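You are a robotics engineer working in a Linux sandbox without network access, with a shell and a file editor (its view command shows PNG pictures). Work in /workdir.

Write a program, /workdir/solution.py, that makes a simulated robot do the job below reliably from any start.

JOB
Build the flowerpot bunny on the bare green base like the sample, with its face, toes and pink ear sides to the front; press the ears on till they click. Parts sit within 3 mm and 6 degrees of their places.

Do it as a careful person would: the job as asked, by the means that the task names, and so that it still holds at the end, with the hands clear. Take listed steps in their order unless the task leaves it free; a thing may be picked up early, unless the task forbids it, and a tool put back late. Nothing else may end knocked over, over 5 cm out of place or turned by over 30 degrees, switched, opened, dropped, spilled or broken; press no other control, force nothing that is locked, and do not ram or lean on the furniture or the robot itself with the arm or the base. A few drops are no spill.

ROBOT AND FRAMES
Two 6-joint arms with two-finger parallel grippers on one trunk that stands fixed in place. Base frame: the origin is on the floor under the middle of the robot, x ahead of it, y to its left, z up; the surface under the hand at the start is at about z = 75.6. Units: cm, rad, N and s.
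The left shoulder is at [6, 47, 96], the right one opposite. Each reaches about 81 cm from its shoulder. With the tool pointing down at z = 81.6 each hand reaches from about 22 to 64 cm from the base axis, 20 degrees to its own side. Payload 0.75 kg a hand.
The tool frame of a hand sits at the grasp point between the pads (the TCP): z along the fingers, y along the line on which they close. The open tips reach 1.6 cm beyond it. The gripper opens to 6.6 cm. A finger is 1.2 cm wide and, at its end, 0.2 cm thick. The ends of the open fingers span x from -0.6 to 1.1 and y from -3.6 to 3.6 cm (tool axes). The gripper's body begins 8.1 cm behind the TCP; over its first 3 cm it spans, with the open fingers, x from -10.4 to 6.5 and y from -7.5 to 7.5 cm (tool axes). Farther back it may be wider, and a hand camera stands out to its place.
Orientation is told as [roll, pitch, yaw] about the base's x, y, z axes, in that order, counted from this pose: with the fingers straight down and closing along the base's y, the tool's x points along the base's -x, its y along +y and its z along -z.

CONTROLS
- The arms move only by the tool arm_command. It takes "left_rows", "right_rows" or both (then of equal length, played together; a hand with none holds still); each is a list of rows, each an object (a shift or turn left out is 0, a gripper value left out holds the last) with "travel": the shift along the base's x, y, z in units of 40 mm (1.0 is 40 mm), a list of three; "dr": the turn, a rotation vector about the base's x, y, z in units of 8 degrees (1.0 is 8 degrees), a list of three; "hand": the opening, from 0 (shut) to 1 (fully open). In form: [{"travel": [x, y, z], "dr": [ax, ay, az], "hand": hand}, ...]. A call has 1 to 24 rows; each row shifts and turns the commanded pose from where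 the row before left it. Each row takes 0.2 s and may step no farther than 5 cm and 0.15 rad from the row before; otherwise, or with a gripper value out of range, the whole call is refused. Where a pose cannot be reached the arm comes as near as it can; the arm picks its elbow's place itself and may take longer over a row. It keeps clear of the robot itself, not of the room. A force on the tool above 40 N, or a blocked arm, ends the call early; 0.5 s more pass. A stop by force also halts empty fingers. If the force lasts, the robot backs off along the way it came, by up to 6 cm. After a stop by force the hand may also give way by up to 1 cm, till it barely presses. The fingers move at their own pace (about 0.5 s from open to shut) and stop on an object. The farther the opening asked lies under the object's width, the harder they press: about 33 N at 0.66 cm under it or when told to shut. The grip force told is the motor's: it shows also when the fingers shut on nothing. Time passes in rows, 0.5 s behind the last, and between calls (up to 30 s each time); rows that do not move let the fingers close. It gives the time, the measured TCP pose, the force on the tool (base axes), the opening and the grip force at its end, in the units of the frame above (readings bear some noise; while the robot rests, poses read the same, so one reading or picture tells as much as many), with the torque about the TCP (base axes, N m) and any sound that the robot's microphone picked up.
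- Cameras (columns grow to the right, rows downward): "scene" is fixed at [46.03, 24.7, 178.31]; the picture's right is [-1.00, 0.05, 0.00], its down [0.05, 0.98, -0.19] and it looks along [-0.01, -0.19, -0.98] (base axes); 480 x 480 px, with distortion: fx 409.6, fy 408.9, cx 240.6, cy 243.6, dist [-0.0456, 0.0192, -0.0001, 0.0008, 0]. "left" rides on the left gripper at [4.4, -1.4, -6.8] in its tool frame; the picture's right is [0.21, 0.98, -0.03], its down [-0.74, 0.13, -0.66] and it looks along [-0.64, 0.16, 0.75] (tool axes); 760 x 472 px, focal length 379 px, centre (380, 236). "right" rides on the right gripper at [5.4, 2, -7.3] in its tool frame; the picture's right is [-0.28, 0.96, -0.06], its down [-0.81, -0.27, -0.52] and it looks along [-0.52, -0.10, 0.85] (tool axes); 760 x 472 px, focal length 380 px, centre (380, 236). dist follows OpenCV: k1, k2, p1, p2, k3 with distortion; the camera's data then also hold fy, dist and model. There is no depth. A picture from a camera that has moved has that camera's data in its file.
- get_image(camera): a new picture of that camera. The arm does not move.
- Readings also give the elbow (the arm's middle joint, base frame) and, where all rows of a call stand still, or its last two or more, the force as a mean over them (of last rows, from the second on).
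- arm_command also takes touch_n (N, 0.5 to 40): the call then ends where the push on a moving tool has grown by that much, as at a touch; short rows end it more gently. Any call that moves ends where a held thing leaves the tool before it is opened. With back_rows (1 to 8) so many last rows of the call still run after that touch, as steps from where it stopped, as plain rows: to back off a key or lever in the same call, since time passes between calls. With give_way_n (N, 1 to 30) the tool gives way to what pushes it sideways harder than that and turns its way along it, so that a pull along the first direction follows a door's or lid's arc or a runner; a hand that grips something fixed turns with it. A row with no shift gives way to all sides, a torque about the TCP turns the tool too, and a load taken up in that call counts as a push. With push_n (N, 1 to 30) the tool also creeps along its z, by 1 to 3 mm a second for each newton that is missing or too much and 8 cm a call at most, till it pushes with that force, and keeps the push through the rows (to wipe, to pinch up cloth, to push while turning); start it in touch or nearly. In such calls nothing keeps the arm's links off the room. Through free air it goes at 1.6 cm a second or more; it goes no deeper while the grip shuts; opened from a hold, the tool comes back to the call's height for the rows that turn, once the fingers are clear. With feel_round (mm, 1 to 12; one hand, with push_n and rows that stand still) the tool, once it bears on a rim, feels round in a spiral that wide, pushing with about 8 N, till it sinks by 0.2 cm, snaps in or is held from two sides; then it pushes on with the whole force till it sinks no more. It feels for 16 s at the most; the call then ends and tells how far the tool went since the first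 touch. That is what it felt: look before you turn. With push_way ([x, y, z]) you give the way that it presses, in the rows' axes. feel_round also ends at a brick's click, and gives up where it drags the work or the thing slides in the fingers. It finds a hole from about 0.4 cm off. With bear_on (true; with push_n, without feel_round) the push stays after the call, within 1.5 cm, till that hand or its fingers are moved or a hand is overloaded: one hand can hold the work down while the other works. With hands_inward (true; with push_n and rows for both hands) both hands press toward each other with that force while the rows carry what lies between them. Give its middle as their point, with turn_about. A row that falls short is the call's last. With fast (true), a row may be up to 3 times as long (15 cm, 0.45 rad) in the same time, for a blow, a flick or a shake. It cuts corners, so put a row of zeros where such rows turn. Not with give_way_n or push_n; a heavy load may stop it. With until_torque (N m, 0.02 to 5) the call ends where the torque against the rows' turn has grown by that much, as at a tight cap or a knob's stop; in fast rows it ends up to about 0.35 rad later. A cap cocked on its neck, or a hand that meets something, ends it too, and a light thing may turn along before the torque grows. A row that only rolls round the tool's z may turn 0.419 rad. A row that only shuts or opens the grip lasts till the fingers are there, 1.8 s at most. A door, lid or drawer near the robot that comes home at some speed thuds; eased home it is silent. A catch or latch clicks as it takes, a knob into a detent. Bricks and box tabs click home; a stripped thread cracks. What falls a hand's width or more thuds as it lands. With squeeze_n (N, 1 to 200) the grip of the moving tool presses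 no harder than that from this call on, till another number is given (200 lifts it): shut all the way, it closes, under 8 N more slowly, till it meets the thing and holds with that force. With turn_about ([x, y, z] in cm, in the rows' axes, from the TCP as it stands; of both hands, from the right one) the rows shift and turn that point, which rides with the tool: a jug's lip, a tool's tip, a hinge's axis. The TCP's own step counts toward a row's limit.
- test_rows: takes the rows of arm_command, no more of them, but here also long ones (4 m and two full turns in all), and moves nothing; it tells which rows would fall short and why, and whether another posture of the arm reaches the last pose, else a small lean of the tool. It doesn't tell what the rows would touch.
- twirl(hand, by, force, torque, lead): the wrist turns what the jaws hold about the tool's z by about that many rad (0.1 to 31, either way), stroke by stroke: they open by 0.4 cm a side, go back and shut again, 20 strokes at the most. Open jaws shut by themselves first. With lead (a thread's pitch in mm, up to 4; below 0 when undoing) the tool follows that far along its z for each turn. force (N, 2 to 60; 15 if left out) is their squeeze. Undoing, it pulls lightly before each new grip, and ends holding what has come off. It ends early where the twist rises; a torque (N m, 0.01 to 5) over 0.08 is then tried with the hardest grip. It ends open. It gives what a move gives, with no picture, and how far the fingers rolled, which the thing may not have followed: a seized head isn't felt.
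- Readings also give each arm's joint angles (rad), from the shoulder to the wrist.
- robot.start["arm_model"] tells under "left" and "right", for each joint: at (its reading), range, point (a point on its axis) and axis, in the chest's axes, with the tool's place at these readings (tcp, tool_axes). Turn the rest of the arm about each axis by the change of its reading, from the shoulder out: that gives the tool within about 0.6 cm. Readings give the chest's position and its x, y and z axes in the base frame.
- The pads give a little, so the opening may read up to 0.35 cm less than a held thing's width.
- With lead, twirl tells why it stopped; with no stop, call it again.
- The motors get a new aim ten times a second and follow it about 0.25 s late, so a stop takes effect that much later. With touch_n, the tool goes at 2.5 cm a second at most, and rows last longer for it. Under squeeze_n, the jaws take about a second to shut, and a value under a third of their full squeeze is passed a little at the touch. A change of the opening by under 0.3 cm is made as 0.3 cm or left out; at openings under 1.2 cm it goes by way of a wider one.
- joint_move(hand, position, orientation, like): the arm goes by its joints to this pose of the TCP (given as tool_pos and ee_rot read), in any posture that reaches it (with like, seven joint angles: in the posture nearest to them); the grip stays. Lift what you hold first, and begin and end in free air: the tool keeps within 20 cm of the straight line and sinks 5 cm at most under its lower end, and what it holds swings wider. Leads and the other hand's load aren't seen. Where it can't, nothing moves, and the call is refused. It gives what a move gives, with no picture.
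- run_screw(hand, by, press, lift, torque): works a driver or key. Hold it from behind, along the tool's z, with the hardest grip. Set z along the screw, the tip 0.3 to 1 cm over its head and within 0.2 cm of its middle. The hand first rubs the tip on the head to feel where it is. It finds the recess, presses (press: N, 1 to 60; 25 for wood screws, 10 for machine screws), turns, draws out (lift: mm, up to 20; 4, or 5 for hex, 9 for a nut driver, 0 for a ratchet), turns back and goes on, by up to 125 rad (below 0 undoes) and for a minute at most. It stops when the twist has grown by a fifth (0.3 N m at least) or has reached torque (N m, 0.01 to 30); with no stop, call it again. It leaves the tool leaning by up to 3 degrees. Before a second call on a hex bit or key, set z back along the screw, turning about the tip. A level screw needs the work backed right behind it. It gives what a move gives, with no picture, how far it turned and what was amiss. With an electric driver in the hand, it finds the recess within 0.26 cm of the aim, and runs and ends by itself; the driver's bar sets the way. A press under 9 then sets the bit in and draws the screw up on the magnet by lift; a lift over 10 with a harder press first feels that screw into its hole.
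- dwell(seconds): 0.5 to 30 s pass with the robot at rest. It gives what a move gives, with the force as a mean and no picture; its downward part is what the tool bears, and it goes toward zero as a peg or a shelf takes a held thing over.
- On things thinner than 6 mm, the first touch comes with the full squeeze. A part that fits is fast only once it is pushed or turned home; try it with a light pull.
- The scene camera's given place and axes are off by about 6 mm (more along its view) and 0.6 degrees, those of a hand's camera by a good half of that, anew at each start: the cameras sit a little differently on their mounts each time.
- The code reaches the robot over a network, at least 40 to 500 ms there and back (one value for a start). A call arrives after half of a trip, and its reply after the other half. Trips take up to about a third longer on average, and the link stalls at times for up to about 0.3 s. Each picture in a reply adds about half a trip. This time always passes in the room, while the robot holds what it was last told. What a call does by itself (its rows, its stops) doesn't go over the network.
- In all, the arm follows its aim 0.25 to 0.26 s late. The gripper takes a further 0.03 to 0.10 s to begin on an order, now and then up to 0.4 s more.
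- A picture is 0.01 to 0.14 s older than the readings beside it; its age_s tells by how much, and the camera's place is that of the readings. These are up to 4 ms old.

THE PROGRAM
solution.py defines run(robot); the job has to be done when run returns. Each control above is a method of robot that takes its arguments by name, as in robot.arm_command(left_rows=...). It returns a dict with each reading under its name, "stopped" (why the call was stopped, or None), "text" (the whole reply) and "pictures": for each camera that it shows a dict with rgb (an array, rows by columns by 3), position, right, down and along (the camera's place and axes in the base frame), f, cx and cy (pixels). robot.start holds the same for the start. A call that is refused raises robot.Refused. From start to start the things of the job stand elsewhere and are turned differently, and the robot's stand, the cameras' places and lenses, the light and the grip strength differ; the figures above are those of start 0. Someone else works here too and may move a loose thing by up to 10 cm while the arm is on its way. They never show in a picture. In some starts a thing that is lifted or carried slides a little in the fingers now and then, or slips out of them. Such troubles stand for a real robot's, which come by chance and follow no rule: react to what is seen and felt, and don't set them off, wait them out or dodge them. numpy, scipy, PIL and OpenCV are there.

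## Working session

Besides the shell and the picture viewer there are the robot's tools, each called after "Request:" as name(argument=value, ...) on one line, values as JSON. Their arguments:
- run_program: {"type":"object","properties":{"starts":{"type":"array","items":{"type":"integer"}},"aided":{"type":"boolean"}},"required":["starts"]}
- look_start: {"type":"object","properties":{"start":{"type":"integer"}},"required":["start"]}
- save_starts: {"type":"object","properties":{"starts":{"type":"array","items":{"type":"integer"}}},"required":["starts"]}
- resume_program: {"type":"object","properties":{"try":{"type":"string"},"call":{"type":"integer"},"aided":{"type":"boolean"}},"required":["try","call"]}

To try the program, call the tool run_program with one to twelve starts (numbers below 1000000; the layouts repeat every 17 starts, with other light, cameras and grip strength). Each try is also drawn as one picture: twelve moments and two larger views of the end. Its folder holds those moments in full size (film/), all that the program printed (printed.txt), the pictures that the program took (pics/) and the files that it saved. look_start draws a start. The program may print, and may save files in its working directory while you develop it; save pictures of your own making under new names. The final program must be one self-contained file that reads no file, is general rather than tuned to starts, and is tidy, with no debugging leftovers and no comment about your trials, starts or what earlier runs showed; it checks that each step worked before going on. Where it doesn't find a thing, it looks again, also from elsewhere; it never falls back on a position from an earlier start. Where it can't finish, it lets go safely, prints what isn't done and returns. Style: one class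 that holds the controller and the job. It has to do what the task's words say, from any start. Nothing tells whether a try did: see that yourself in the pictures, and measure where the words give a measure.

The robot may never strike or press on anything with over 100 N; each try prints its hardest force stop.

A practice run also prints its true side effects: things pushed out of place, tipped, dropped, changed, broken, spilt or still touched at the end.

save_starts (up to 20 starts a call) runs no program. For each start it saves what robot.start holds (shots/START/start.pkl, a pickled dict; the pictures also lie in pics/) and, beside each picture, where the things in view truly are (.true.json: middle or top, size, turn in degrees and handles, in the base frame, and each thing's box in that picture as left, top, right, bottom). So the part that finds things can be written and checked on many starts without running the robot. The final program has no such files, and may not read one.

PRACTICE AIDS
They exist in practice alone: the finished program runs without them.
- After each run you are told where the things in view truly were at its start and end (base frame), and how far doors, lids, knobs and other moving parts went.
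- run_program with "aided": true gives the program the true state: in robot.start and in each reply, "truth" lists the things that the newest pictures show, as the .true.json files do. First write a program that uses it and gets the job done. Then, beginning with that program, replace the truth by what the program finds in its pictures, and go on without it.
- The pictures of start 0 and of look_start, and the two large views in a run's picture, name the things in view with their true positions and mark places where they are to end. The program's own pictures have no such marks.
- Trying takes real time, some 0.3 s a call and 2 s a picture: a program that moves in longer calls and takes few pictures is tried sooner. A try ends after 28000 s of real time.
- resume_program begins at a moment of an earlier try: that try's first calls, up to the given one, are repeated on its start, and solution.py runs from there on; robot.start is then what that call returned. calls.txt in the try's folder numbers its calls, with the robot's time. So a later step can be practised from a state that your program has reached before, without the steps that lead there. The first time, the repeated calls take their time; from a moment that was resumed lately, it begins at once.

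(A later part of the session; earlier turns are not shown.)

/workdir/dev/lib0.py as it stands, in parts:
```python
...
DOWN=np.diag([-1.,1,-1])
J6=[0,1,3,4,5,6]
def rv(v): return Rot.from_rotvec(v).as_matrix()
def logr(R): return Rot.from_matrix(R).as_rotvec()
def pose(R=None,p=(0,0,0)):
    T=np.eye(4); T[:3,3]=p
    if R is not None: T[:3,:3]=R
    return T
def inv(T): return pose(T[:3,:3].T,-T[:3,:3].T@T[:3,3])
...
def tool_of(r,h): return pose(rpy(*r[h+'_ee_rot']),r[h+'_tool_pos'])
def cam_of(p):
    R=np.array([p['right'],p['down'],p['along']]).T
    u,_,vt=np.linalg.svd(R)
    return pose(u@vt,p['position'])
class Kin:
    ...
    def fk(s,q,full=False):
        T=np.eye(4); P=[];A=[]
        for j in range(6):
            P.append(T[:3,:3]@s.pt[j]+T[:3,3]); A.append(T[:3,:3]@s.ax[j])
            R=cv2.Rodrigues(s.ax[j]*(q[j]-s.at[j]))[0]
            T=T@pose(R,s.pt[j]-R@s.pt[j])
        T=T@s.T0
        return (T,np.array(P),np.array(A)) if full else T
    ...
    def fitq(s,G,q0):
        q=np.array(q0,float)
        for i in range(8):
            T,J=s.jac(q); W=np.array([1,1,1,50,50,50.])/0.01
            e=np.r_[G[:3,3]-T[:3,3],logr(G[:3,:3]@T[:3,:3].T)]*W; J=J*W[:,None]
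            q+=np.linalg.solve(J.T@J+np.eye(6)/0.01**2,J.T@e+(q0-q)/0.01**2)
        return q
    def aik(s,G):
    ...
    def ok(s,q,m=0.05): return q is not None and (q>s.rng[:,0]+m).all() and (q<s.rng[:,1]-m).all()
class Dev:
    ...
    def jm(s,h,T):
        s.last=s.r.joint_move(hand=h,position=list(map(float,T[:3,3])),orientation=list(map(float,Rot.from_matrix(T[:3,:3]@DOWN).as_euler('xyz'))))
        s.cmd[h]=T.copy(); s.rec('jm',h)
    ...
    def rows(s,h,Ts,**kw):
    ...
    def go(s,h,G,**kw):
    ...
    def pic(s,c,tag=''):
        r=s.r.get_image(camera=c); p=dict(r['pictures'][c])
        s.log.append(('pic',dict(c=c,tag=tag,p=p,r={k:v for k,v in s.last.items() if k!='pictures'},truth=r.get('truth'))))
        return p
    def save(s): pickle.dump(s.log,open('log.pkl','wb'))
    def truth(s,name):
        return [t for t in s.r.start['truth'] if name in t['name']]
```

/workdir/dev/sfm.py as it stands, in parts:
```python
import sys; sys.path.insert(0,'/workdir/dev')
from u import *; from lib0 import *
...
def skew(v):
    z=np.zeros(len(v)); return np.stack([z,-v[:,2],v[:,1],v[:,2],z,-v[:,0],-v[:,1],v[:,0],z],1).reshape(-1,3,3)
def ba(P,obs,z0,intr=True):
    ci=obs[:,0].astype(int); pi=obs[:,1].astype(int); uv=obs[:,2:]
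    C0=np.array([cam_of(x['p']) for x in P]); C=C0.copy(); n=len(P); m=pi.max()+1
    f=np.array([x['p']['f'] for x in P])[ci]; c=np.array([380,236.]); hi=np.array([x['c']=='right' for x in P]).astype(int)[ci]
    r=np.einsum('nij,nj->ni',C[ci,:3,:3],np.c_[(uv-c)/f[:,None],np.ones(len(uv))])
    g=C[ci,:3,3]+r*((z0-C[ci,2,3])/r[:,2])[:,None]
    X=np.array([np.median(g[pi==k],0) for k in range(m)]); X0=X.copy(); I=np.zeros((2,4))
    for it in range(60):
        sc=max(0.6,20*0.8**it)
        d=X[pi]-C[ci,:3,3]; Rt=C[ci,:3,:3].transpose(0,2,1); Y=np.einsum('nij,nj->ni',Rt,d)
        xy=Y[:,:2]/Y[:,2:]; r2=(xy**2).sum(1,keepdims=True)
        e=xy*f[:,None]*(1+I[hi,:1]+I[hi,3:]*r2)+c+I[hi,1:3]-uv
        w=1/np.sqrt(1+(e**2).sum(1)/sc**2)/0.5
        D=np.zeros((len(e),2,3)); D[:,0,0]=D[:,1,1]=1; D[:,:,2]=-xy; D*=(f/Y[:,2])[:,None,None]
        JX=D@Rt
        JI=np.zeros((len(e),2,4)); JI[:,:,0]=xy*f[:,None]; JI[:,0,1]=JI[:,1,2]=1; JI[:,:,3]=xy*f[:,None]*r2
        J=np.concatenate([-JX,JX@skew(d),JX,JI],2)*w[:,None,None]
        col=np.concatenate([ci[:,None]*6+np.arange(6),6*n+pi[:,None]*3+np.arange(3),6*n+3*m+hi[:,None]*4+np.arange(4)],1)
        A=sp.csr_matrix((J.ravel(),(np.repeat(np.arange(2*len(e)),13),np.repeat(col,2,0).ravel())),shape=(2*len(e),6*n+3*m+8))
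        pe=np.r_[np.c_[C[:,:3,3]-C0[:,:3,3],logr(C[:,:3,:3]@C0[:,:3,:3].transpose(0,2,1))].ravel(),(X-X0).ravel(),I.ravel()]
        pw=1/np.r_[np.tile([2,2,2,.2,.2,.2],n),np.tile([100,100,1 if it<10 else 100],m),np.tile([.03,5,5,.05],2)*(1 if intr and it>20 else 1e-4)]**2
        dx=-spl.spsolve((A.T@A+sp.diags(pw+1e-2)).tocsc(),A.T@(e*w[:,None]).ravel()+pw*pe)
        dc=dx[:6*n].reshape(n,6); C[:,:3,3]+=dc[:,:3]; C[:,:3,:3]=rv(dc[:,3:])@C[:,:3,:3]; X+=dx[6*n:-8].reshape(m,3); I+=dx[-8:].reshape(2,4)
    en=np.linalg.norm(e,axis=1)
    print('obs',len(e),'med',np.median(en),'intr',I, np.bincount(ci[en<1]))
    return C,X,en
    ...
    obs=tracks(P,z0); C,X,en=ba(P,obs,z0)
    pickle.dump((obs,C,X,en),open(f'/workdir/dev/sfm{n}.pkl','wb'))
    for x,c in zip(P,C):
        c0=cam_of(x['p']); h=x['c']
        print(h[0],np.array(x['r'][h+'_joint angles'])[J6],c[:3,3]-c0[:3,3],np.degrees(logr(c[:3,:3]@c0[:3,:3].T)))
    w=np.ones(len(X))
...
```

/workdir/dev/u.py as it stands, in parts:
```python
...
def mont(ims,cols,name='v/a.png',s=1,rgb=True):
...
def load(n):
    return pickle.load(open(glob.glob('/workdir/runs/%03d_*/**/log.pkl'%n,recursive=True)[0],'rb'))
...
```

```bash
cd /workdir && cat > dev/e1.py <<'EOF'
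GP=np.array([[x,y,z] for x in(-10.4,-4,0,6.5) for y in(-7.5,0,7.5) for z in(-8.1,-14)]+[[0,y,1.6] for y in(-3.6,3.6)]+[[0,0,-20],[4,0,-20]])
def run(robot):
    d=Dev(robot)
    rng=np.random.default_rng(0)
    z0=d.truth('green')[0]['foot_top_z'][0]
    sm=np.array(d.truth('sample')[0]['centre'])
    T=[np.array(t['centre']) for n in('paw','ear','ruff','carrot','green','green','head','clay pot') for t in d.truth(n)]
    park={'left':pose(DOWN,[28,50,110]),'right':pose(DOWN,[25,-25,110])}
    for h in park: d.go(h,park[h])
    d.pic('scene')
    def free(G):
        p=GP@G[:3,:3].T+G[:3,3]
        return p[:,2].min()>z0+12.5 and not((np.linalg.norm(p[:,:2]-sm[:2],axis=1)<11)&(p[:,2]<z0+25)).any()
    for h,sg in(('left',1),('right',-1)):
        k=d.kin[h]; n=0
        for b in sorted(T,key=lambda t:-sg*t[1]):
          for rep in range(4):
            for t in range(300):
                az=np.arctan2(b[1]-47*sg,b[0]-6)+rng.normal(0,.7)
                R=rv([0,0,az])@rv([0,-rng.uniform(0,.9),0])@rv([0,0,rng.normal(0,.9)])@DOWN
                Rc=R@d.mount[h][:3,:3]
                ray=Rc@np.array([rng.uniform(-.2,.2),rng.uniform(-.35,0.1),1])
                if ray[2]>-.5: continue
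                pc=b-ray*(rng.uniform(12,24)/-ray[2])
                G=pose(Rc,pc)@inv(d.mount[h])
                q=k.aik(G); q0=k.aik(d.cmd[h])
                if k.ok(q) and q[2]>0.45 and all(free(k.fk(q0+(q-q0)*u)) for u in np.linspace(0,1,12)):
                    d.go(h,G); d.rows(h,[G]*2); d.pic(h); n+=1; break
        G=d.cmd[h].copy(); G[2,3]+=8; d.go(h,G)
        d.go(h,park[h]); print(h,n)
    d.save()
EOF
cat dev/lib0.py dev/e1.py > solution.py; python3 -c "
import sys; sys.path.insert(0,'dev')
from u import *; from lib0 import *
st=load(4)[0][1]
for h in('left','right'):
    k=Kin(st,h); q=np.array([.7,.4,1.,.5,.9,-2]); print(k.aik(k.fk(q)))
"
```

```text
[ 0.6997707   0.40049917  0.99915008  0.50090385  0.90064096 -1.99975334]
[ 0.69991416  0.40011224  0.99986015  0.50099182  0.90039936 -1.9999583 ]
```

Request:
run_program(starts=[16], aided=true)

```text
start 16: the program ran to its end; ended at 354 s after 250 calls; force stops 0; side effects: none; picture: runs/006_start16/film.png
truly, at the start (base frame, cm): green plaster base middle [46.2, 12.0, 81.3], turned -86.0 degrees; wooden bunny paw middle [32.2, 8.9, 77.4], turned -126.0 degrees; wooden bunny paw middle [32.1, 4.2, 77.4], turned -118.0 degrees; flowered clay pot middle [36.9, 37.3, 79.2], turned -13.0 degrees; blue pleated ruff middle [44.0, -8.7, 77.1], turned 85.0 degrees; wooden bunny head middle [46.0, 24.3, 79.0], turned 180.0 degrees; wooden carrot ornament middle [46.2, 1.0, 77.4], turned 49.0 degrees; wooden bunny ear middle [35.9, -0.5, 81.0], turned -88.0 degrees; wooden bunny ear middle [35.8, -4.3, 81.0], turned 54.0 degrees; drying peg holder middle [34.5, -4.0, 77.8], turned -109.0 degrees; sample flowerpot bunny middle [39.7, -21.1, 86.1], turned -96.0 degrees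; wooden gift tag middle [55.9, 4.2, 76.9], turned -15.0 degrees; rubber stamp middle [52.0, -14.1, 79.1], turned -61.0 degrees; ink pad middle [60.8, -6.7, 77.6], turned -132.0 degrees; small paintbrush middle [66.4, 4.2, 77.1], turned -28.0 degrees; soap pump middle [64.9, 16.8, 78.2], turned 86.0 degrees
truly, at the end (base frame, cm): green plaster base middle [37.7, 17.4, 81.3], turned -83.0 degrees; wooden bunny paw middle [32.2, 8.9, 77.4], turned -126.0 degrees; wooden bunny paw middle [32.1, 4.2, 77.4], turned -118.0 degrees; flowered clay pot middle [36.9, 37.3, 79.2], turned -13.0 degrees; blue pleated ruff middle [44.0, -8.7, 77.1], turned 85.0 degrees; wooden bunny head middle [46.0, 24.3, 79.0], turned 180.0 degrees; wooden carrot ornament middle [46.2, 1.0, 77.4], turned 49.0 degrees; wooden bunny ear middle [35.9, -0.5, 81.0], turned -88.0 degrees; wooden bunny ear middle [35.8, -4.3, 81.0], turned 54.0 degrees; sample flowerpot bunny middle [39.7, -21.1, 86.1], turned -96.0 degrees; drying peg holder middle [34.5, -4.0, 77.8], turned -109.0 degrees; rubber stamp middle [52.0, -14.1, 79.1], turned -61.0 degrees
truly, parts that move: soap pump plunger slides from 0 (shut) to 12 (open) mm: -0 at the start, -0 to -0 on the way, -0 at the end; ink pad lid turns from 0 (shut) to 180 (open) degrees: 180 at the start, 180 to 180 on the way, 180 at the end
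left 40
right 40
```

```bash
cd /workdir; python3 -c "
import sys; sys.path.insert(0,'dev')
from u import *
L=load(6)
P=[x for t,x in L if t=='pic' and x['c']!='scene']
mont([cv2.putText(x['p']['rgb'].copy(),str(i),(10,460),0,2.5,(255,255,0),5) for i,x in enumerate(P)],8,s=0.32)
"; (time python3 dev/sfm.py 6) 2>&1 | grep -v '^[lr] '
```

```text
obs 6237 med 0.3066260874436492 intr [[-0.001 -0.634 -0.402  0.   ]
 [ 0.    -0.715 -0.237 -0.   ]] [ 19  26  28  24  50  50  32  37  55  56  48  38  59  38  75  87  68  60  42  22  35   7  73  34  47  72  53  85  59  75  67  60 122  40  79  64  63  58  60  27  83  78 108 125 128  90 121 101 127
 121  59  73  76  76 103  84  64  78  56  69  68  48  15  52  96  77  76  58  40  82  76  48  16  15   5  52  29  54  40  38]
plane [ 0.064 -0.074] 77.20402473778606 0.08841732979664015

real	1m44.339s
user	1m48.989s
sys	0m3.309s
```

View /workdir/v/a.png

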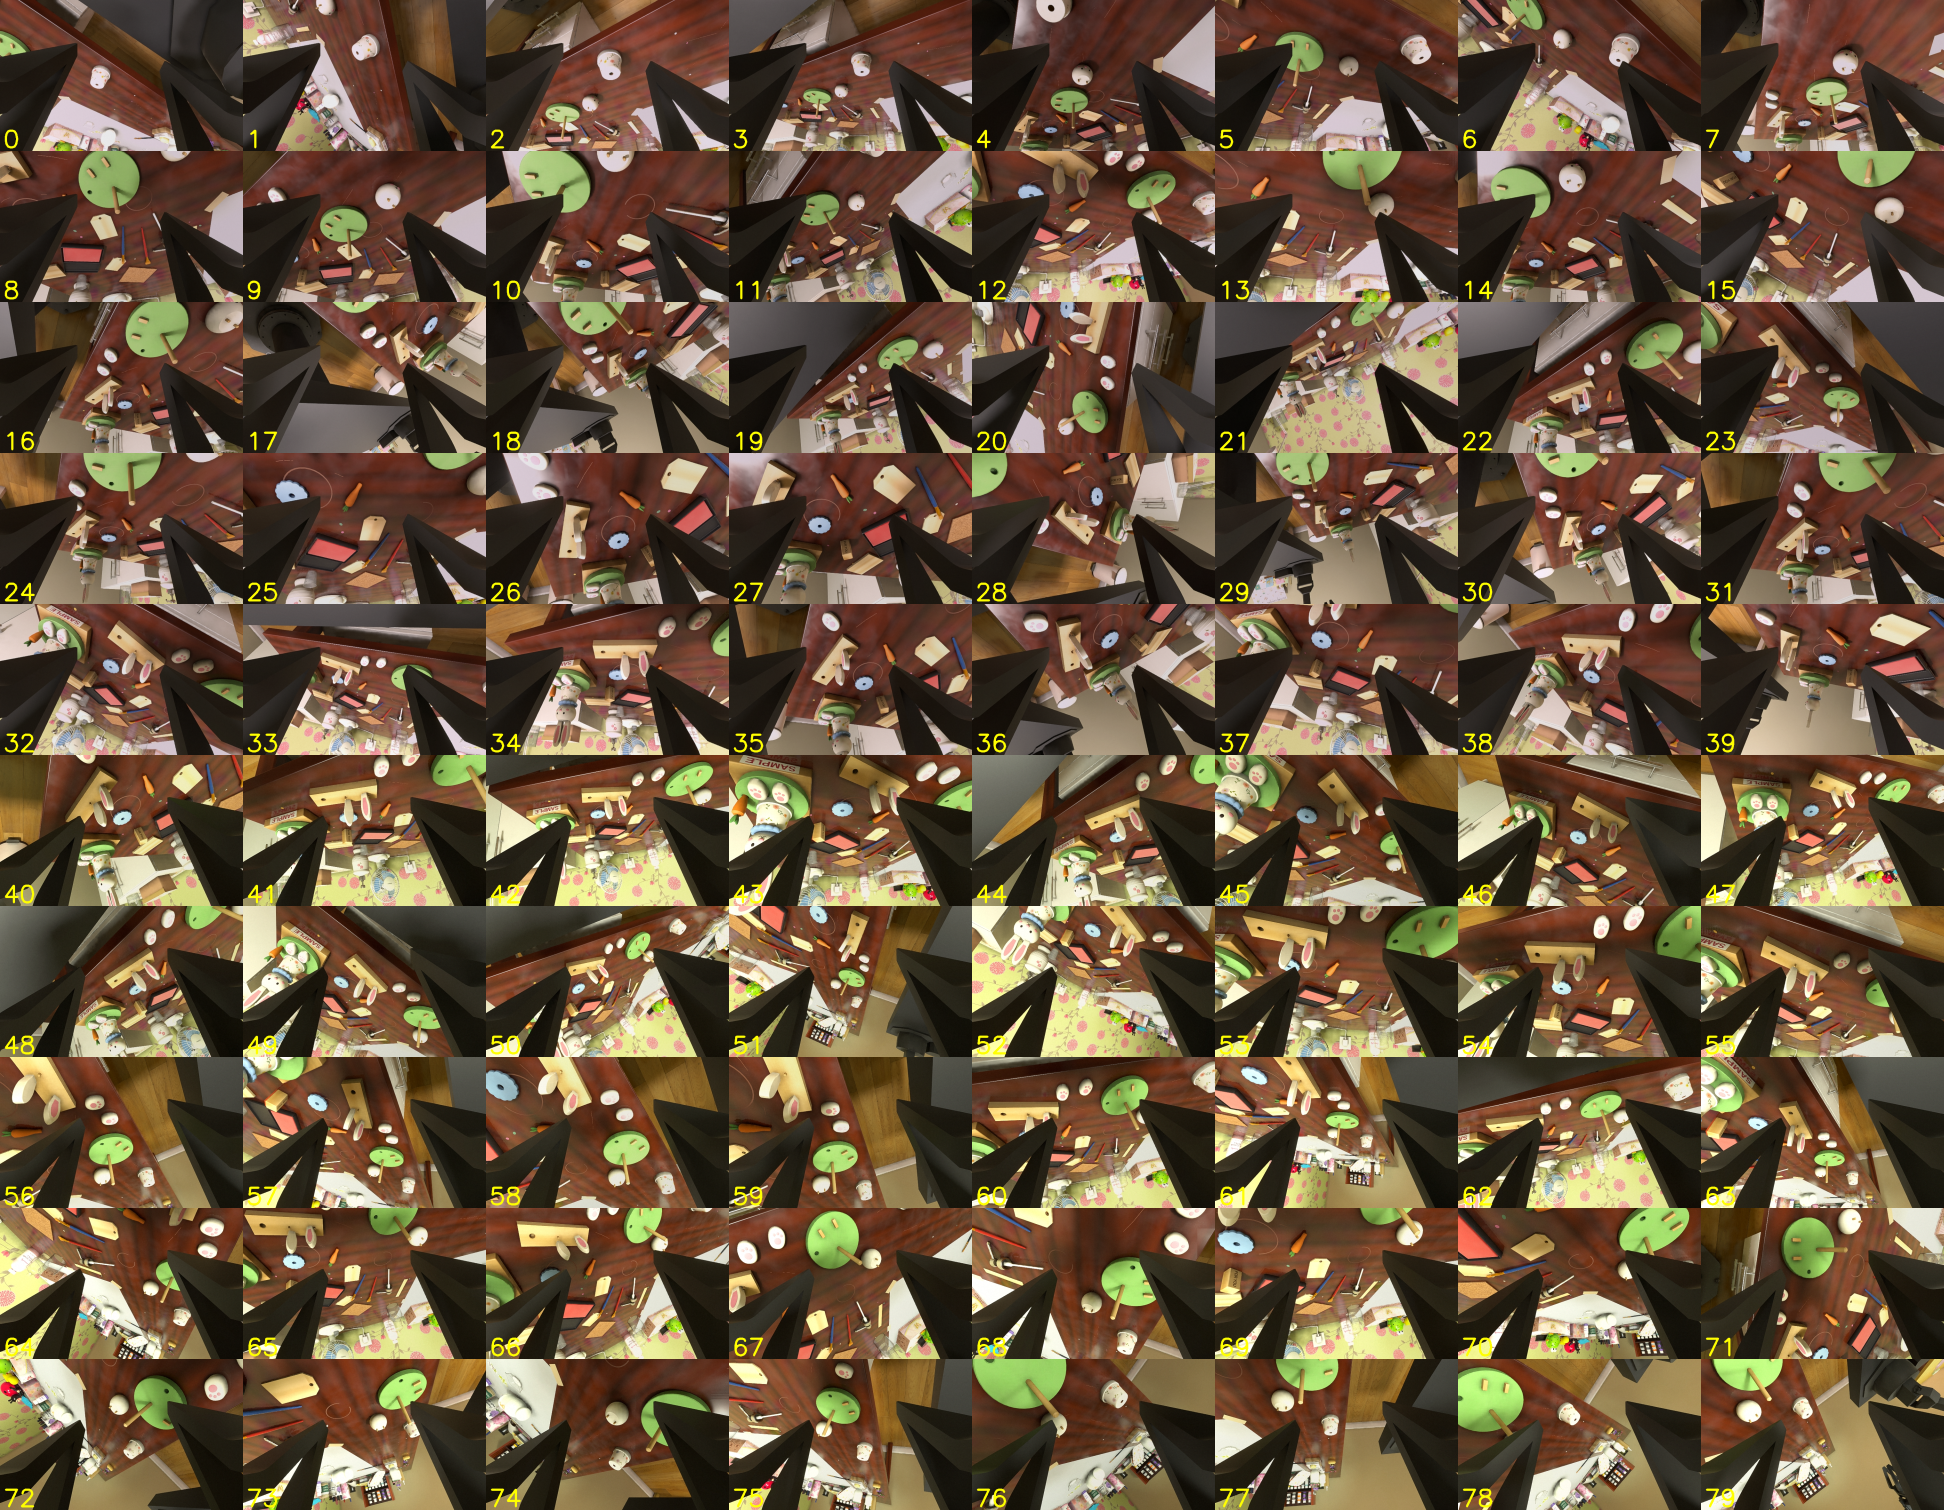

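```bash
cd /workdir && cat > dev/kba.py <<'EOF'
import sys; sys.path.insert(0,'/workdir/dev')
from sfm import *
n=int(sys.argv[1]); L=load(n); st=L[0][1]
P=[];CM=[];cm={}
for t,x in L:
    if t in('cmd','jm'): cm[x['h']]=x['cmd']
    if t=='pic' and x['c']!='scene': P.append(x); CM.append(cm[x['c']])
obs,C,X0,en=pickle.load(open(f'/workdir/dev/sfm{n}.pkl','rb'))
obs=obs[en<1.2]; cnt=np.bincount(obs[:,1].astype(int),minlength=len(X0)); obs=obs[(cnt>=3)[obs[:,1].astype(int)]]
H=['left','right']; kin=[Kin(st,h) for h in H]; M=[inv(k.T0)@cam_of(st['pictures'][h]) for k,h in zip(kin,H)]
ha=np.array([H.index(x['c']) for x in P])
Q=np.array([kin[a].fitq(cam_of(x['p'])@inv(M[a]),np.array(x['r'][x['c']+'_joint angles'])[J6]) for a,x in zip(ha,P)])
QC=np.array([kin[a].fitq(c,q) for a,c,q in zip(ha,CM,Q)])
def grav(k,q):
    T,Pt,A=k.fk(q,True)
    ms=[(1,0.8,(Pt[1]+Pt[2])/2),(2,0.75,(Pt[2]+Pt[4])/2),(5,0.9,T[:3,3]-T[:3,2]*11-T[:3,0]*1)]
    return np.array([sum(m*9.8*A[j]@np.cross(p-Pt[j],[0,0,-1])/100 for l,m,p in ms if l>=j) for j in range(6)])
G=np.array([grav(kin[a],q) for a,q in zip(ha,Q)])
Qm=np.array([Q[ha==a].mean(0) for a in(0,1)])
names=['off']*6+['flex']*6+['mount']*6+['base']*6+['gain']*6+['lag']*6+['intr']*3; NP=len(names)
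def cam(i,x,dq):
    a=ha[i]; S=pose(None,kin[a].pt[1])
    return S@pose(rv(x[21:24]),x[18:21])@inv(S)@kin[a].fk(Q[i]+dq+x[:6]+x[6:12]*G[i]+x[24:30]*(Q[i]-Qm[a])+x[30:36]*(QC[i]-Q[i]))@M[a]@pose(rv(x[15:18]),x[12:15])
ci=obs[:,0].astype(int); pi=obs[:,1].astype(int); uv=obs[:,2:]; f=np.array([x['p']['f'] for x in P])[ci]; hi=ha[ci]; N=len(P); m=len(X0)
def solve(use,sq,init=None):
    x=np.zeros((2,NP)); dq=np.zeros((N,6)); X=X0.copy()
    if init: x,dq,X=[a.copy() for a in init[:3]]
    sg=np.r_[[.06]*6,[.03]*6,[.3]*3,[.006]*3,[.5]*3,[.01]*3,[.05]*6,[1]*6,.01,3,3]*[1 if a in use else 1e-5 for a in names]
    for it in range(8 if init else 14):
        Cs=np.array([cam(i,x[ha[i]],dq[i]) for i in range(N)])
        if it%4==0:
            JC=np.zeros((N,6,NP))
            for i in range(N):
                for k in list(range(6))+list(range(12,24)):
                    y=x[ha[i]].copy(); y[k]+=1e-5; T=cam(i,y,dq[i]); R=T[:3,:3]@Cs[i,:3,:3].T
                    JC[i,:,k]=np.r_[T[:3,3]-Cs[i,:3,3],R[2,1],R[0,2],R[1,0]]/1e-5
                JC[i,:,6:12]=JC[i,:,:6]*G[i]; JC[i,:,24:30]=JC[i,:,:6]*(Q[i]-Qm[ha[i]]); JC[i,:,30:36]=JC[i,:,:6]*(QC[i]-Q[i])
        d=X[pi]-Cs[ci,:3,3]; Rt=Cs[ci,:3,:3].transpose(0,2,1); Y=np.einsum('nij,nj->ni',Rt,d); xy=Y[:,:2]/Y[:,2:]
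        e=xy*f[:,None]*(1+x[hi,-3:-2])+[380,236]+x[hi,-2:]-uv
        sc=0.6 if init else max(.6,30*.5**it)
        w=1/np.sqrt(1+(e**2).sum(1)/sc**2)/0.3
        D=np.zeros((len(e),2,3)); D[:,0,0]=D[:,1,1]=1; D[:,:,2]=-xy; D*=(f/Y[:,2])[:,None,None]; JX=D@Rt
        Jp=np.concatenate([-JX,JX@skew(d)],2)@JC[ci]; Jp[:,:,-3]=xy*f[:,None]; Jp[:,0,-2]=Jp[:,1,-1]=1
        J=np.concatenate([Jp,Jp[:,:,:6],JX],2)*w[:,None,None]
        col=np.concatenate([hi[:,None]*NP+np.arange(NP),2*NP+ci[:,None]*6+np.arange(6),2*NP+6*N+pi[:,None]*3+np.arange(3)],1)
        A=sp.csr_matrix((J.ravel(),(np.repeat(np.arange(2*len(e)),NP+9),np.repeat(col,2,0).ravel())),shape=(2*len(e),2*NP+6*N+3*m))
        pe=np.r_[x.ravel(),dq.ravel(),0*X.ravel()]; pw=1/np.r_[sg,sg,[sq]*6*N,[30]*3*m]**2
        dx=-spl.spsolve((A.T@A+sp.diags(pw)).tocsc(),A.T@(e*w[:,None]).ravel()+pw*pe)
        x+=dx[:2*NP].reshape(2,-1); dq+=dx[2*NP:2*NP+6*N].reshape(N,6); X+=dx[2*NP+6*N:].reshape(m,3)
    print(use,'cost',(np.log1p((e**2).sum(1)/.36)*4).sum().round(),(pw*pe**2).sum().round(),'med',np.median(np.linalg.norm(e,axis=1)).round(3),'dq mrad',dq[ha==0].std(0)*1e3,dq[ha==1].std(0)*1e3)
    for a in(0,1): print('   ',*['%s %s'%(u,x[a][[b==u for b in names]].round(4)) for u in use])
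    return x,dq,X,Cs
np.set_printoptions(precision=4)
b=['off','mount','intr']
r=solve(b,.001)
for ex in(['flex'],['flex','base'],['flex','gain'],['flex','lag']): r2=solve(b+ex,.001,r)
pickle.dump((r2,Q,QC,G,ha),open(f'/workdir/dev/kba{n}.pkl','wb'))
EOF
time python3 dev/kba.py 6
```

```text
['off', 'mount', 'intr'] cost 5758.0 90.0 med 0.237 dq mrad [0.4126 0.3789 0.3644 0.4054 0.2823 0.4256] [0.3684 0.5513 0.381  0.4368 0.4218 0.399 ]
    off [ 0.0155  0.0028  0.0022 -0.0221 -0.0223  0.0062] mount [ 0.0038 -0.3727  0.4757 -0.0004  0.0002  0.    ] intr [ 0.0006 -0.5436 -0.3489]
    off [-0.0102 -0.0009  0.0062  0.0089  0.0088 -0.0558] mount [ 0.2281  0.3325  0.3477 -0.0074  0.0047  0.0026] intr [ 0.0006 -0.4732 -0.3329]
['off', 'mount', 'intr', 'flex'] cost 5755.0 89.0 med 0.236 dq mrad [0.3889 0.3746 0.3614 0.4055 0.2862 0.4122] [0.3684 0.541  0.4013 0.4458 0.4014 0.392 ]
    off [ 0.0155  0.002   0.002  -0.0222 -0.0222  0.0063] mount [ 0.003  -0.3723  0.4765 -0.0005  0.0001 -0.    ] intr [ 0.0006 -0.548  -0.3489] flex [ 0.      0.0001  0.0002  0.0013 -0.0004  0.0017]
    off [-0.0101 -0.0004  0.0026  0.009   0.0091 -0.0558] mount [ 0.2317  0.3335  0.3443 -0.0072  0.0048  0.0027] intr [ 0.0005 -0.476  -0.3387] flex [ 0.     -0.      0.0009 -0.0002 -0.0024  0.0044]
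['off', 'mount', 'intr', 'flex', 'base'] cost 5743.0 85.0 med 0.235 dq mrad [0.3915 0.3855 0.347  0.3853 0.2839 0.4254] [0.3342 0.5171 0.3819 0.4338 0.407  0.3879]
    off [ 0.0138 -0.0007  0.0034 -0.0221 -0.0217  0.0058] mount [ 0.0123 -0.3559  0.4398 -0.0007  0.     -0.0001] intr [ 0.0004 -0.5452 -0.309 ] flex [ 0.      0.0001 -0.0001 -0.0003 -0.0005 -0.0006] base [-0.0173 -0.0533 -0.0406  0.0008  0.0001 -0.0004]
    off [-0.0096 -0.0015  0.0075  0.0079  0.0087 -0.0561] mount [ 0.2172  0.3314  0.3502 -0.0071  0.0048  0.0027] intr [ 0.0005 -0.4736 -0.3611] flex [ 0.      0.     -0.      0.0001 -0.0012  0.0013] base [ 0.0172  0.0533  0.0406  0.0007 -0.0001 -0.0003]
['off', 'mount', 'intr', 'flex', 'gain'] cost 5752.0 87.0 med 0.236 dq mrad [0.3893 0.3709 0.3524 0.4118 0.2857 0.4348] [0.3621 0.5076 0.4014 0.4419 0.3958 0.389 ]
    off [ 0.0154  0.0024  0.0002 -0.0222 -0.022   0.0061] mount [ 0.0051 -0.3771  0.4688 -0.0004  0.0002  0.    ] intr [ 0.0006 -0.561  -0.3525] flex [ 0.      0.0001  0.0005 -0.0001 -0.0006  0.0034] gain [-0.0002  0.0011  0.0012 -0.0006  0.0002 -0.0001]
    off [-0.0101  0.0018  0.0003  0.0088  0.0098 -0.0558] mount [ 0.2303  0.3212  0.3574 -0.0072  0.0048  0.0027] intr [ 0.0006 -0.4865 -0.3499] flex [ 0.     -0.0004  0.0015 -0.     -0.0035  0.0038] gain [ 0.0011  0.0028  0.0009  0.     -0.0007  0.    ]
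['off', 'mount', 'intr', 'flex', 'lag'] cost 5751.0 87.0 med 0.237 dq mrad [0.3827 0.3788 0.3656 0.4033 0.276  0.4086] [0.3626 0.5089 0.4012 0.4394 0.4009 0.3978]
    off [ 0.0155  0.0019  0.0024 -0.0222 -0.0222  0.0064] mount [-0.0042 -0.3736  0.4731 -0.0003 -0.0001 -0.0002] intr [ 0.0005 -0.5488 -0.359 ] flex [ 0.      0.0001  0.0001  0.0009 -0.0007  0.0023] lag [ 0.0022  0.0043  0.005  -0.0045  0.0004 -0.004 ]
    off [-0.0101  0.0001  0.0018  0.0089  0.0092 -0.0558] mount [ 0.2332  0.334   0.3419 -0.0071  0.0048  0.0027] intr [ 0.0005 -0.461  -0.3465] flex [ 0.     -0.      0.0011 -0.0008 -0.0026  0.0061] lag [-0.0106  0.0261  0.023  -0.0332 -0.0186 -0.0105]
real	0m39.120s
user	0m38.167s
sys	0m1.120s
```

```bash
cd /workdir && cat > /tmp/a.py <<'EOF'
import sys; sys.path.insert(0,'/workdir/dev')
from u import *; from lib0 import *
np.set_printoptions(precision=1,suppress=True,linewidth=200)
(r2,Q,QC,G,ha)=pickle.load(open('/workdir/dev/kba6.pkl','rb'))
for a in(0,1):
    q=Q[ha==a]; c=QC[ha==a]; g=G[ha==a]
    dq=np.diff(c,axis=0); e=(c-q)[1:]; g=g[1:]
    for j in range(6):
        ok=np.abs(dq[:,j])>0.06
        A=np.c_[np.sign(dq[ok,j]),g[ok,j],np.ones(ok.sum())]
        k=np.linalg.lstsq(A,e[ok,j],rcond=1e-3)[0]
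        print(a,j,k*1e3,'res',np.sort(A@k-e[ok,j])[::3]*1e3,'g',g[:,j].min().round(1),g[:,j].max().round(1))
L=load(6); P=[x for t,x in L if t=='pic' and x['c']!='scene']
mont([P[i]['p']['rgb'] for i in(43,49,58,77)],2,s=1.3)
EOF
python3 /tmp/a.py
```

```text
0 0 [  1.5   0.  -27.4] res [-47.1 -37.1 -28.8 -18.1  -9.2  -3.9   2.    5.2   8.   12.3  24.8  35.7  57.2] g 0.0 0.0
0 1 [12.8 -7.4 48.5] res [-74.2 -51.5 -35.  -25.4 -16.5 -12.2   6.7  11.7  34.3  44.6  60.1] g -0.6 9.2
0 2 [   4.4   48.  -207.4] res [-204.9  -74.8  -61.2  -44.6  -39.7  -10.2   14.7   26.    35.2   44.8   60.6   77.   136.8] g 2.9 4.0
0 3 [ 4.7 20.9 30.4] res [-166.3  -59.8  -52.5  -43.4  -36.5  -26.    -9.7    4.5   14.1   55.   176.4] g -0.5 0.5
0 4 [  8.4 136.2  -7.3] res [-128.   -92.3  -79.7  -71.5  -51.4  -27.2   -5.6   25.1   42.2   80.6  105.7  150. ] g -0.4 0.5
0 5 [  0.5 211.9  32.3] res [-229.9  -96.3  -59.3  -19.8  -17.9   -6.8    3.9   21.2   42.7   52.2   56.9   70.4  179.9] g -0.1 0.1
1 0 [ 3.3  0.  -1.6] res [-4.7 -3.  -2.4 -1.4 -0.8 -0.3  0.   0.3  1.   1.9  3.4  6.2] g 0.0 0.0
1 1 [14.  -2.6  3. ] res [-14.1  -5.   -3.6  -3.1  -1.4  -0.4   0.6   1.4   2.8   3.4   5.    6.7] g 3.1 10.0
1 2 [  9.5 -24.5  80.5] res [-13.7  -8.4  -5.7  -5.4  -4.   -2.3  -1.1   1.1   2.5   5.6   6.5   8.7] g 3.5 4.2
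1 3 [ 1.7 -8.6  0.8] res [-12.4  -4.9  -2.9  -1.   -0.1   0.8   1.6   1.9   2.7   3.7   4.3] g -0.6 0.5
1 4 [3.1 0.2 0. ] res [-11.9  -6.4  -4.1  -3.   -2.1  -0.4  -0.4   2.6   4.3   5.2   7.8] g -0.1 0.5
1 5 [ 5.4 13.2 -1.6] res [-10.5  -6.3  -4.5  -3.   -2.6  -1.6  -0.3   0.6   1.4   2.    3.    4.5   8.6] g -0.1 0.1
```

View /workdir/v/a.png

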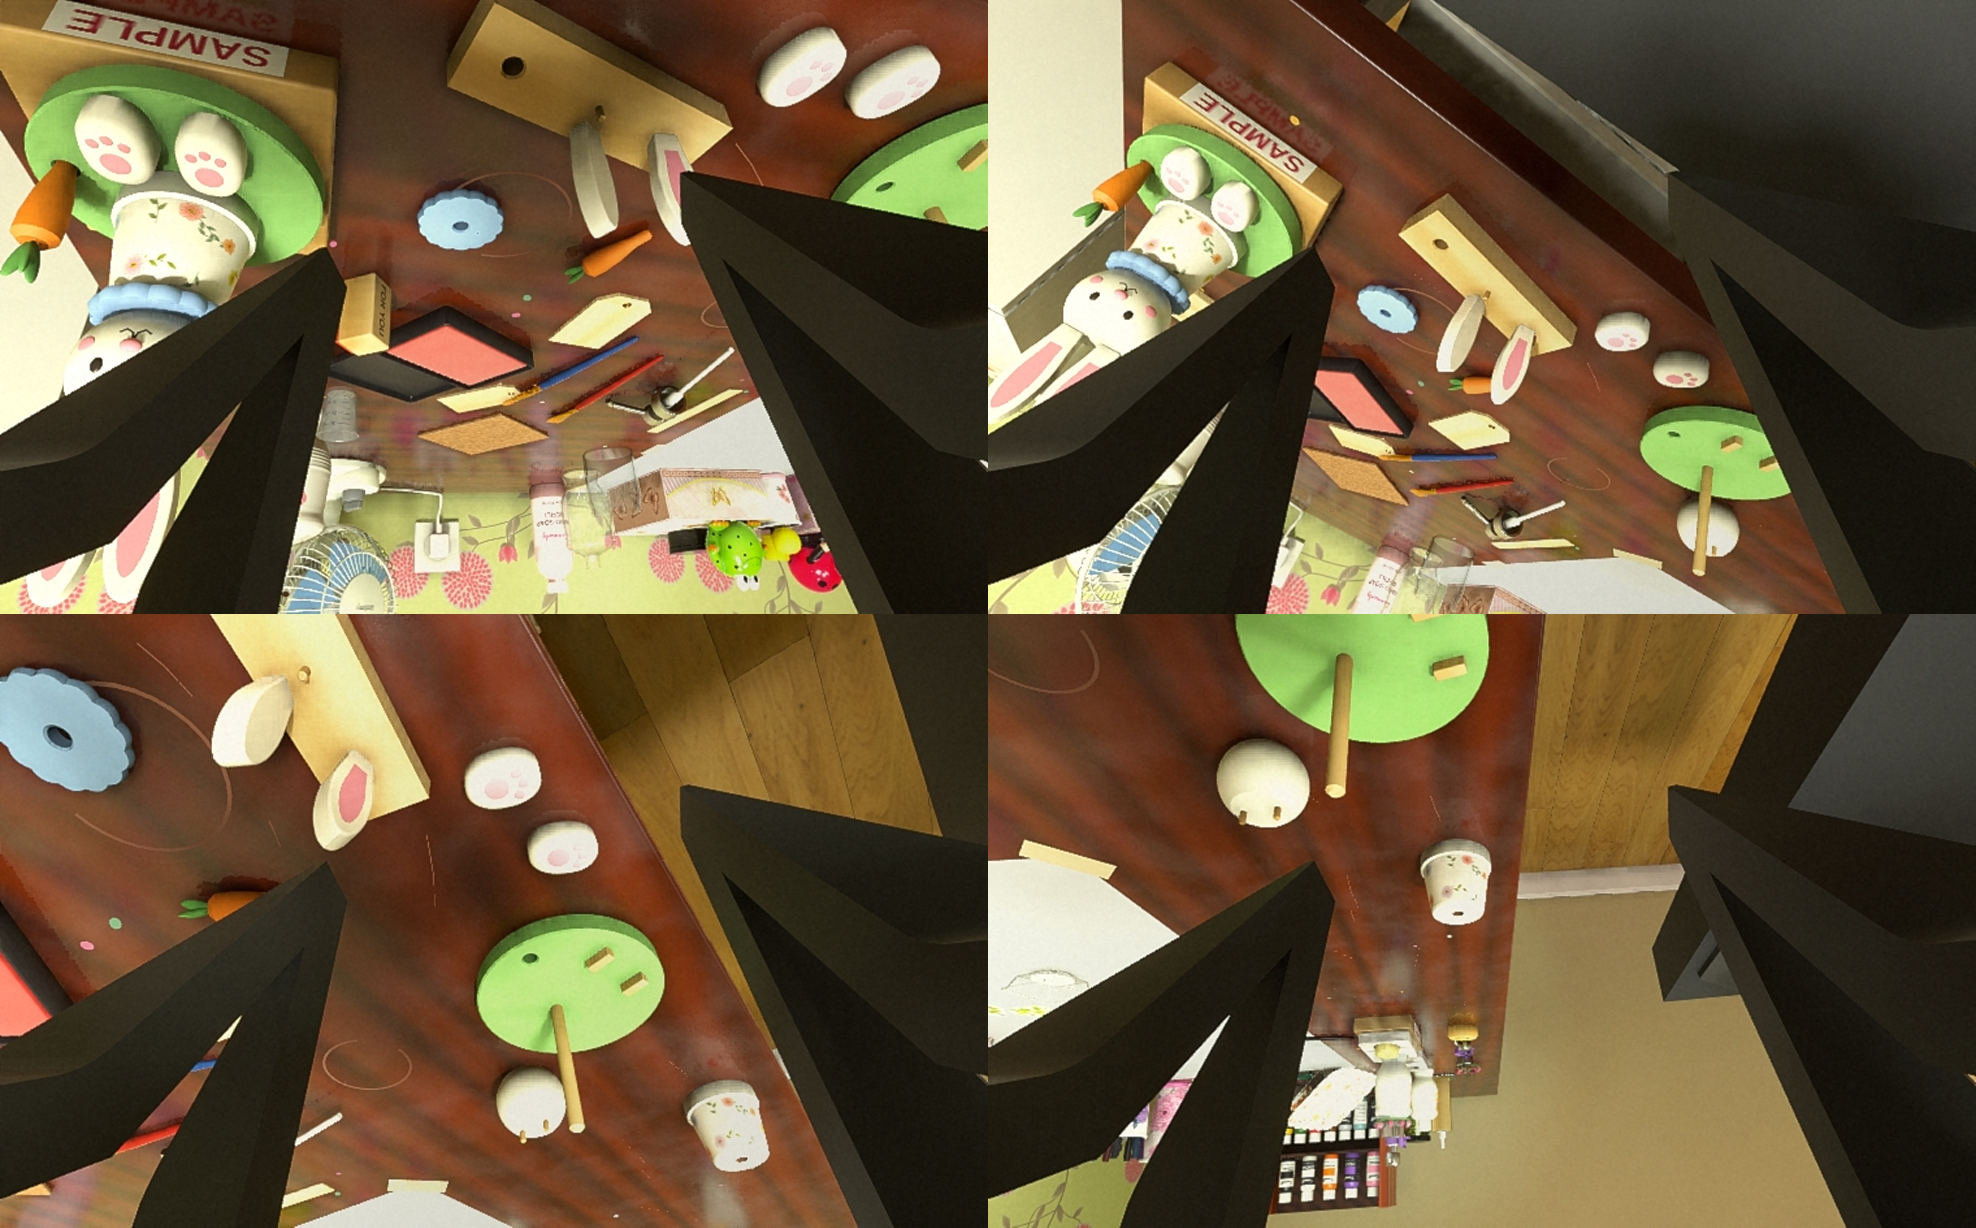

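```bash
cd /workdir && cat > /tmp/a.py <<'EOF'
import sys; sys.path.insert(0,'/workdir/dev')
from u import *; from lib0 import *
np.set_printoptions(precision=2,suppress=True,linewidth=200)
L=load(6); keys=set(L[0][1]); pe=0; t0=0
for t,x in L:
    if t in('cmd','jm'):
        h=x['h']; T=tool_of(x['r'],h); e=np.r_[T[:3,3]-x['cmd'][:3,3],logr(T[:3,:3]@x['cmd'][:3,:3].T)*20]
        ex={k:v for k,v in x['r'].items() if k not in keys and 'mean' not in k and 'allow' not in k}
        if np.abs(e-pe).max()>1.8 or ex: print(t,h,x['r']['time'],round(x['r']['time']-t0,1),e,x['r'][h+'_joint angles'],ex)
        pe=e; t0=x['r']['time']
EOF
python3 /tmp/a.py | cut -c1-400 | head -30
```

```text
cmd left 13.8 2.6 [-0.55  0.52  0.07  2.21  0.95 -0.4 ] [1.435, -0.967, 0.0, 2.873, -0.808, 1.009, 2.695] {'left hand out of reach, approached as far as the arm can': "row 7 (row 7: the arm would meet the robot's body; short by 0.6 cm and 0.105 rad)"}
cmd left 19.6 4.7 [-1.1   0.29 -0.32  1.25 -1.05 -1.39] [0.22, -0.531, 0.0, 2.484, 0.0, 1.065, -0.595] {}
cmd left 31.1 3.5 [-0.67  0.68 -0.48  2.14  0.36 -1.29] [0.984, 0.206, 0.0, 1.665, -0.197, 1.29, 1.138] {}
cmd left 39.6 3.9 [-1.04  0.31 -0.31  0.15 -1.49 -1.37] [0.377, -0.014, 0.0, 2.119, 0.115, 0.885, -1.19] {}
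cmd left 67.4 3.4 [-0.88  0.19 -1.2   0.54 -1.07 -1.41] [0.459, 0.194, 0.0, 1.677, 0.016, 1.152, -0.965] {}
cmd left 88.6 3.5 [-0.36  0.84 -0.45  1.58 -1.6  -0.96] [1.632, -0.178, 0.0, 2.309, -0.487, 1.04, 0.778] {}
cmd left 95.8 6.1 [-0.75  0.68 -0.62  1.38  1.05 -1.82] [1.389, 0.093, 0.0, 2.066, -0.913, 0.611, -2.449] {}
cmd left 104.6 5.9 [-0.16  0.82 -0.24  1.35 -1.81 -1.09] [1.806, 0.192, 0.0, 2.035, -0.939, 1.213, 0.709] {}
cmd left 115.1 3.5 [-0.36  0.65 -0.74  2.31  0.82 -1.1 ] [1.384, 0.695, 0.0, 0.965, -0.211, 1.515, 1.93] {}
cmd left 120.8 4.5 [-0.72  0.3  -0.84  0.54 -1.66 -0.84] [0.607, 0.086, 0.0, 2.018, 0.319, 0.771, -0.977] {}
cmd left 154.8 3.5 [-0.59  0.85 -0.77  2.56 -0.31 -0.81] [1.307, 0.428, 0.0, 1.459, -0.293, 0.915, 1.504] {}
cmd left 174.1 3.5 [-0.41  0.9  -0.79  1.96 -1.28 -0.76] [1.019, 0.353, 0.0, 1.52, -0.068, 0.878, 0.504] {}
cmd left 181.2 2.9 [-0.75  0.5  -0.74 -0.51 -1.64 -0.2 ] [0.468, 0.567, 0.0, 1.342, 0.641, 1.234, -1.527] {}
cmd left 188.1 3.8 [-0.23  0.16 -0.14  1.5  -0.05 -1.74] [-0.075, -0.459, 0.0, 1.887, -0.075, 1.703, -0.173] {}
cmd right 191.1 3.0 [-0.1  -0.23 -1.29 -0.61  0.32  0.1 ] [1.274, 0.915, 0.0, 0.606, -0.459, 1.585, 2.274] {}
```

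```bash
cd /workdir && cat > dev/e1.py <<'EOF'
def run(robot):
    np.set_printoptions(precision=1,suppress=True,linewidth=200)
    d=Dev(robot); h='left'; k=d.kin[h]
    d.go('right',pose(DOWN,[30,-30,110]))
    q0=np.array([0.8,0.8,1.0,0.3,0.9,0.4]); d.jm(h,k.fk(q0)); print(d.cmd[h][:3,3])
    out=[]
    def meas(tag,c):
        p=robot.get_image(camera=h)['pictures'][h]
        q=k.fitq(cam_of(p)@inv(d.mount[h]),d.q(h)); out.append((tag,c,q,d.last)); return q
    u=0
    for s,n in((1,28),(-1,42),(1,0)):
        for i in range(n):
            u+=s*0.0015; d.rows(h,[k.fk(q0+u)]); meas('st',q0+u)
    rng=np.random.default_rng(0)
    D=np.array([8,22,16,12,12,12])*1e-3
    for per in(1,2):
      for i in range(10):
        c=q0+rng.normal(0,0.004,6); n=20//per
        d.rows(h,[k.fk(c+D*(1-j/n)*(-1)**j) for j in range(n) for _ in range(per)]+[k.fk(c)]); meas('di%d'%per,c)
    pickle.dump(out,open('log.pkl','wb'))
EOF
cat dev/lib0.py dev/e1.py > solution.py; sed -i 's/q0=np.array(\[0.8,0.8,1.0/q0=np.array([0.8,0.65,1.0/' solution.py
```

```text
(no output)
```

Request:
run_program(starts=[1,7])

```text
start 1: the program crashed; ended at 129 s after 145 calls; force stops 0; side effects: none; picture: runs/007_start1/film.png
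truly, at the start (base frame, cm): green plaster base middle [54.4, 1.7, 79.9], turned -99.0 degrees; wooden bunny paw middle [45.8, 11.7, 75.9], turned -82.0 degrees; wooden bunny paw middle [50.7, 20.5, 75.9], turned 127.0 degrees; flowered clay pot middle [63.2, 12.1, 77.7], turned -63.0 degrees; blue pleated ruff middle [59.2, 27.8, 75.6], turned -30.0 degrees; wooden bunny head middle [40.8, -1.6, 77.5], turned -141.0 degrees; wooden carrot ornament middle [58.9, -11.7, 75.8], turned 86.0 degrees; wooden bunny ear middle [50.0, -9.1, 79.6], turned 29.0 degrees; wooden bunny ear middle [48.7, -13.7, 79.6], turned -169.0 degrees; drying peg holder middle [49.6, -14.2, 76.3], turned -105.0 degrees; sample flowerpot bunny middle [52.7, -32.1, 84.8], turned -91.0 degrees
truly, at the end (base frame, cm): green plaster base middle [54.4, 1.7, 79.9], turned -99.0 degrees; wooden bunny paw middle [45.8, 11.7, 75.9], turned -82.0 degrees; wooden bunny paw middle [50.7, 20.5, 75.9], turned 127.0 degrees; flowered clay pot middle [63.2, 12.1, 77.7], turned -63.0 degrees; blue pleated ruff middle [59.2, 27.8, 75.6], turned -30.0 degrees; wooden bunny head middle [40.8, -1.6, 77.5], turned -141.0 degrees; wooden carrot ornament middle [58.9, -11.7, 75.8], turned 86.0 degrees; wooden bunny ear middle [50.0, -9.1, 79.6], turned 29.0 degrees; wooden bunny ear middle [48.7, -13.7, 79.6], turned -169.0 degrees; drying peg holder middle [49.6, -14.2, 76.3], turned -105.0 degrees; wooden gift tag middle [69.6, -7.6, 75.3], turned -1.0 degrees; ink pad middle [68.2, -18.0, 76.0], turned -96.0 degrees; sample flowerpot bunny middle [52.7, -32.1, 84.8], turned -91.0 degrees; small paintbrush middle [77.0, -3.3, 75.5], turned -21.0 degrees; rubber stamp middle [63.9, -29.0, 77.5], turned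 -89.0 degrees; soap pump middle [75.4, 6.3, 76.6], turned 86.0 degrees
truly, parts that move: ink pad lid turns from 0 (shut) to 180 (open) degrees: 180 at the start, 180 to 180 on the way, 180 at the end
[47.3 -2.1 98. ]
Traceback (most recent call last):
  File "solution.py", line 134, in run
    d.rows(h,[k.fk(c+D*(1-j/n)*(-1)**j) for j in range(n) for _ in range(per)]+[k.fk(c)]); meas('di%d'%per,c)
    ~~~~~~^^^^^^^^^^^^^^^^^^^^^^^^^^^^^^^^^^^^^^^^^^^^^^^^^^^^^^^^^^^^^^^^^^^^^^^^^^^^^^^
  File "solution.py", line 91, in rows
    s.last=s.r.arm_command(**{h+'_rows':rows},**kw); s.rec('cmd',h)
           ~~~~~~~~~~~~~~~^^^^^^^^^^^^^^^^^^^^^^^^^
Refused: row 1 steps farther than a row can; nothing moved

start 7: the program crashed; ended at 92 s after 145 calls; force stops 0; side effects: none; picture: runs/007_start7/film.png
truly, at the start (base frame, cm): green plaster base middle [53.9, -12.9, 79.9], turned -103.0 degrees; wooden bunny paw middle [40.4, -25.0, 75.9], turned -171.0 degrees; wooden bunny paw middle [43.3, 8.9, 75.9], turned 149.0 degrees; flowered clay pot middle [44.6, -0.1, 77.7], turned -125.0 degrees; blue pleated ruff middle [49.6, 11.3, 75.6], turned 96.0 degrees; wooden bunny head middle [60.7, -4.9, 77.6], turned -70.0 degrees; wooden carrot ornament middle [43.4, -17.9, 75.9], turned 166.0 degrees; wooden bunny ear middle [45.8, -27.7, 79.6], turned -177.0 degrees; wooden bunny ear middle [47.1, -31.0, 79.6], turned -45.0 degrees; drying peg holder middle [45.9, -30.5, 76.3], turned -92.0 degrees; sample flowerpot bunny middle [48.2, -47.6, 84.9], turned -99.0 degrees; ink pad middle [60.2, -32.9, 76.1], turned -120.0 degrees
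truly, at the end (base frame, cm): green plaster base middle [53.9, -12.9, 79.9], turned -103.0 degrees; wooden bunny paw middle [40.4, -25.0, 75.9], turned -171.0 degrees; wooden bunny paw middle [43.3, 8.9, 75.9], turned 149.0 degrees; flowered clay pot middle [44.6, -0.1, 77.7], turned -125.0 degrees; blue pleated ruff middle [49.6, 11.3, 75.6], turned 96.0 degrees; wooden bunny head middle [60.7, -4.9, 77.6], turned -70.0 degrees; wooden carrot ornament middle [43.4, -17.9, 75.9], turned 166.0 degrees; wooden bunny ear middle [45.8, -27.7, 79.6], turned -177.0 degrees; wooden bunny ear middle [47.1, -31.0, 79.6], turned -45.0 degrees; drying peg holder middle [45.9, -30.5, 76.3], turned -92.0 degrees; wooden gift tag middle [67.1, -23.9, 75.4], turned -2.0 degrees; soap pump middle [73.2, -10.2, 76.7], turned 85.0 degrees; sample flowerpot bunny middle [48.2, -47.6, 84.9], turned -99.0 degrees; ink pad middle [60.2, -32.9, 76.1], turned -120.0 degrees; soap pump plunger middle [82.4, -11.1, 76.7], slid to -0.0 (shut 0.0, open 1.2); small paintbrush middle [77.2, -20.7, 75.6], turned -21.0 degrees
truly, parts that move: soap pump plunger slides from 0 (shut) to 12 (open) mm: -0 at the start, -0 to -0 on the way, -0 at the end
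[47.3 -2.1 98. ]
Traceback (most recent call last):
  File "solution.py", line 134, in run
    d.rows(h,[k.fk(c+D*(1-j/n)*(-1)**j) for j in range(n) for _ in range(per)]+[k.fk(c)]); meas('di%d'%per,c)
    ~~~~~~^^^^^^^^^^^^^^^^^^^^^^^^^^^^^^^^^^^^^^^^^^^^^^^^^^^^^^^^^^^^^^^^^^^^^^^^^^^^^^^
  File "solution.py", line 91, in rows
    s.last=s.r.arm_command(**{h+'_rows':rows},**kw); s.rec('cmd',h)
           ~~~~~~~~~~~~~~~^^^^^^^^^^^^^^^^^^^^^^^^^
Refused: row 1 steps farther than a row can; nothing moved
```

```bash
cd /workdir; sed -i 's/D=np.array(\[8,22,16,12,12,12\])/D=np.array([7,20,-15,12,12,12])/' solution.py
```

```text
(no output)
```

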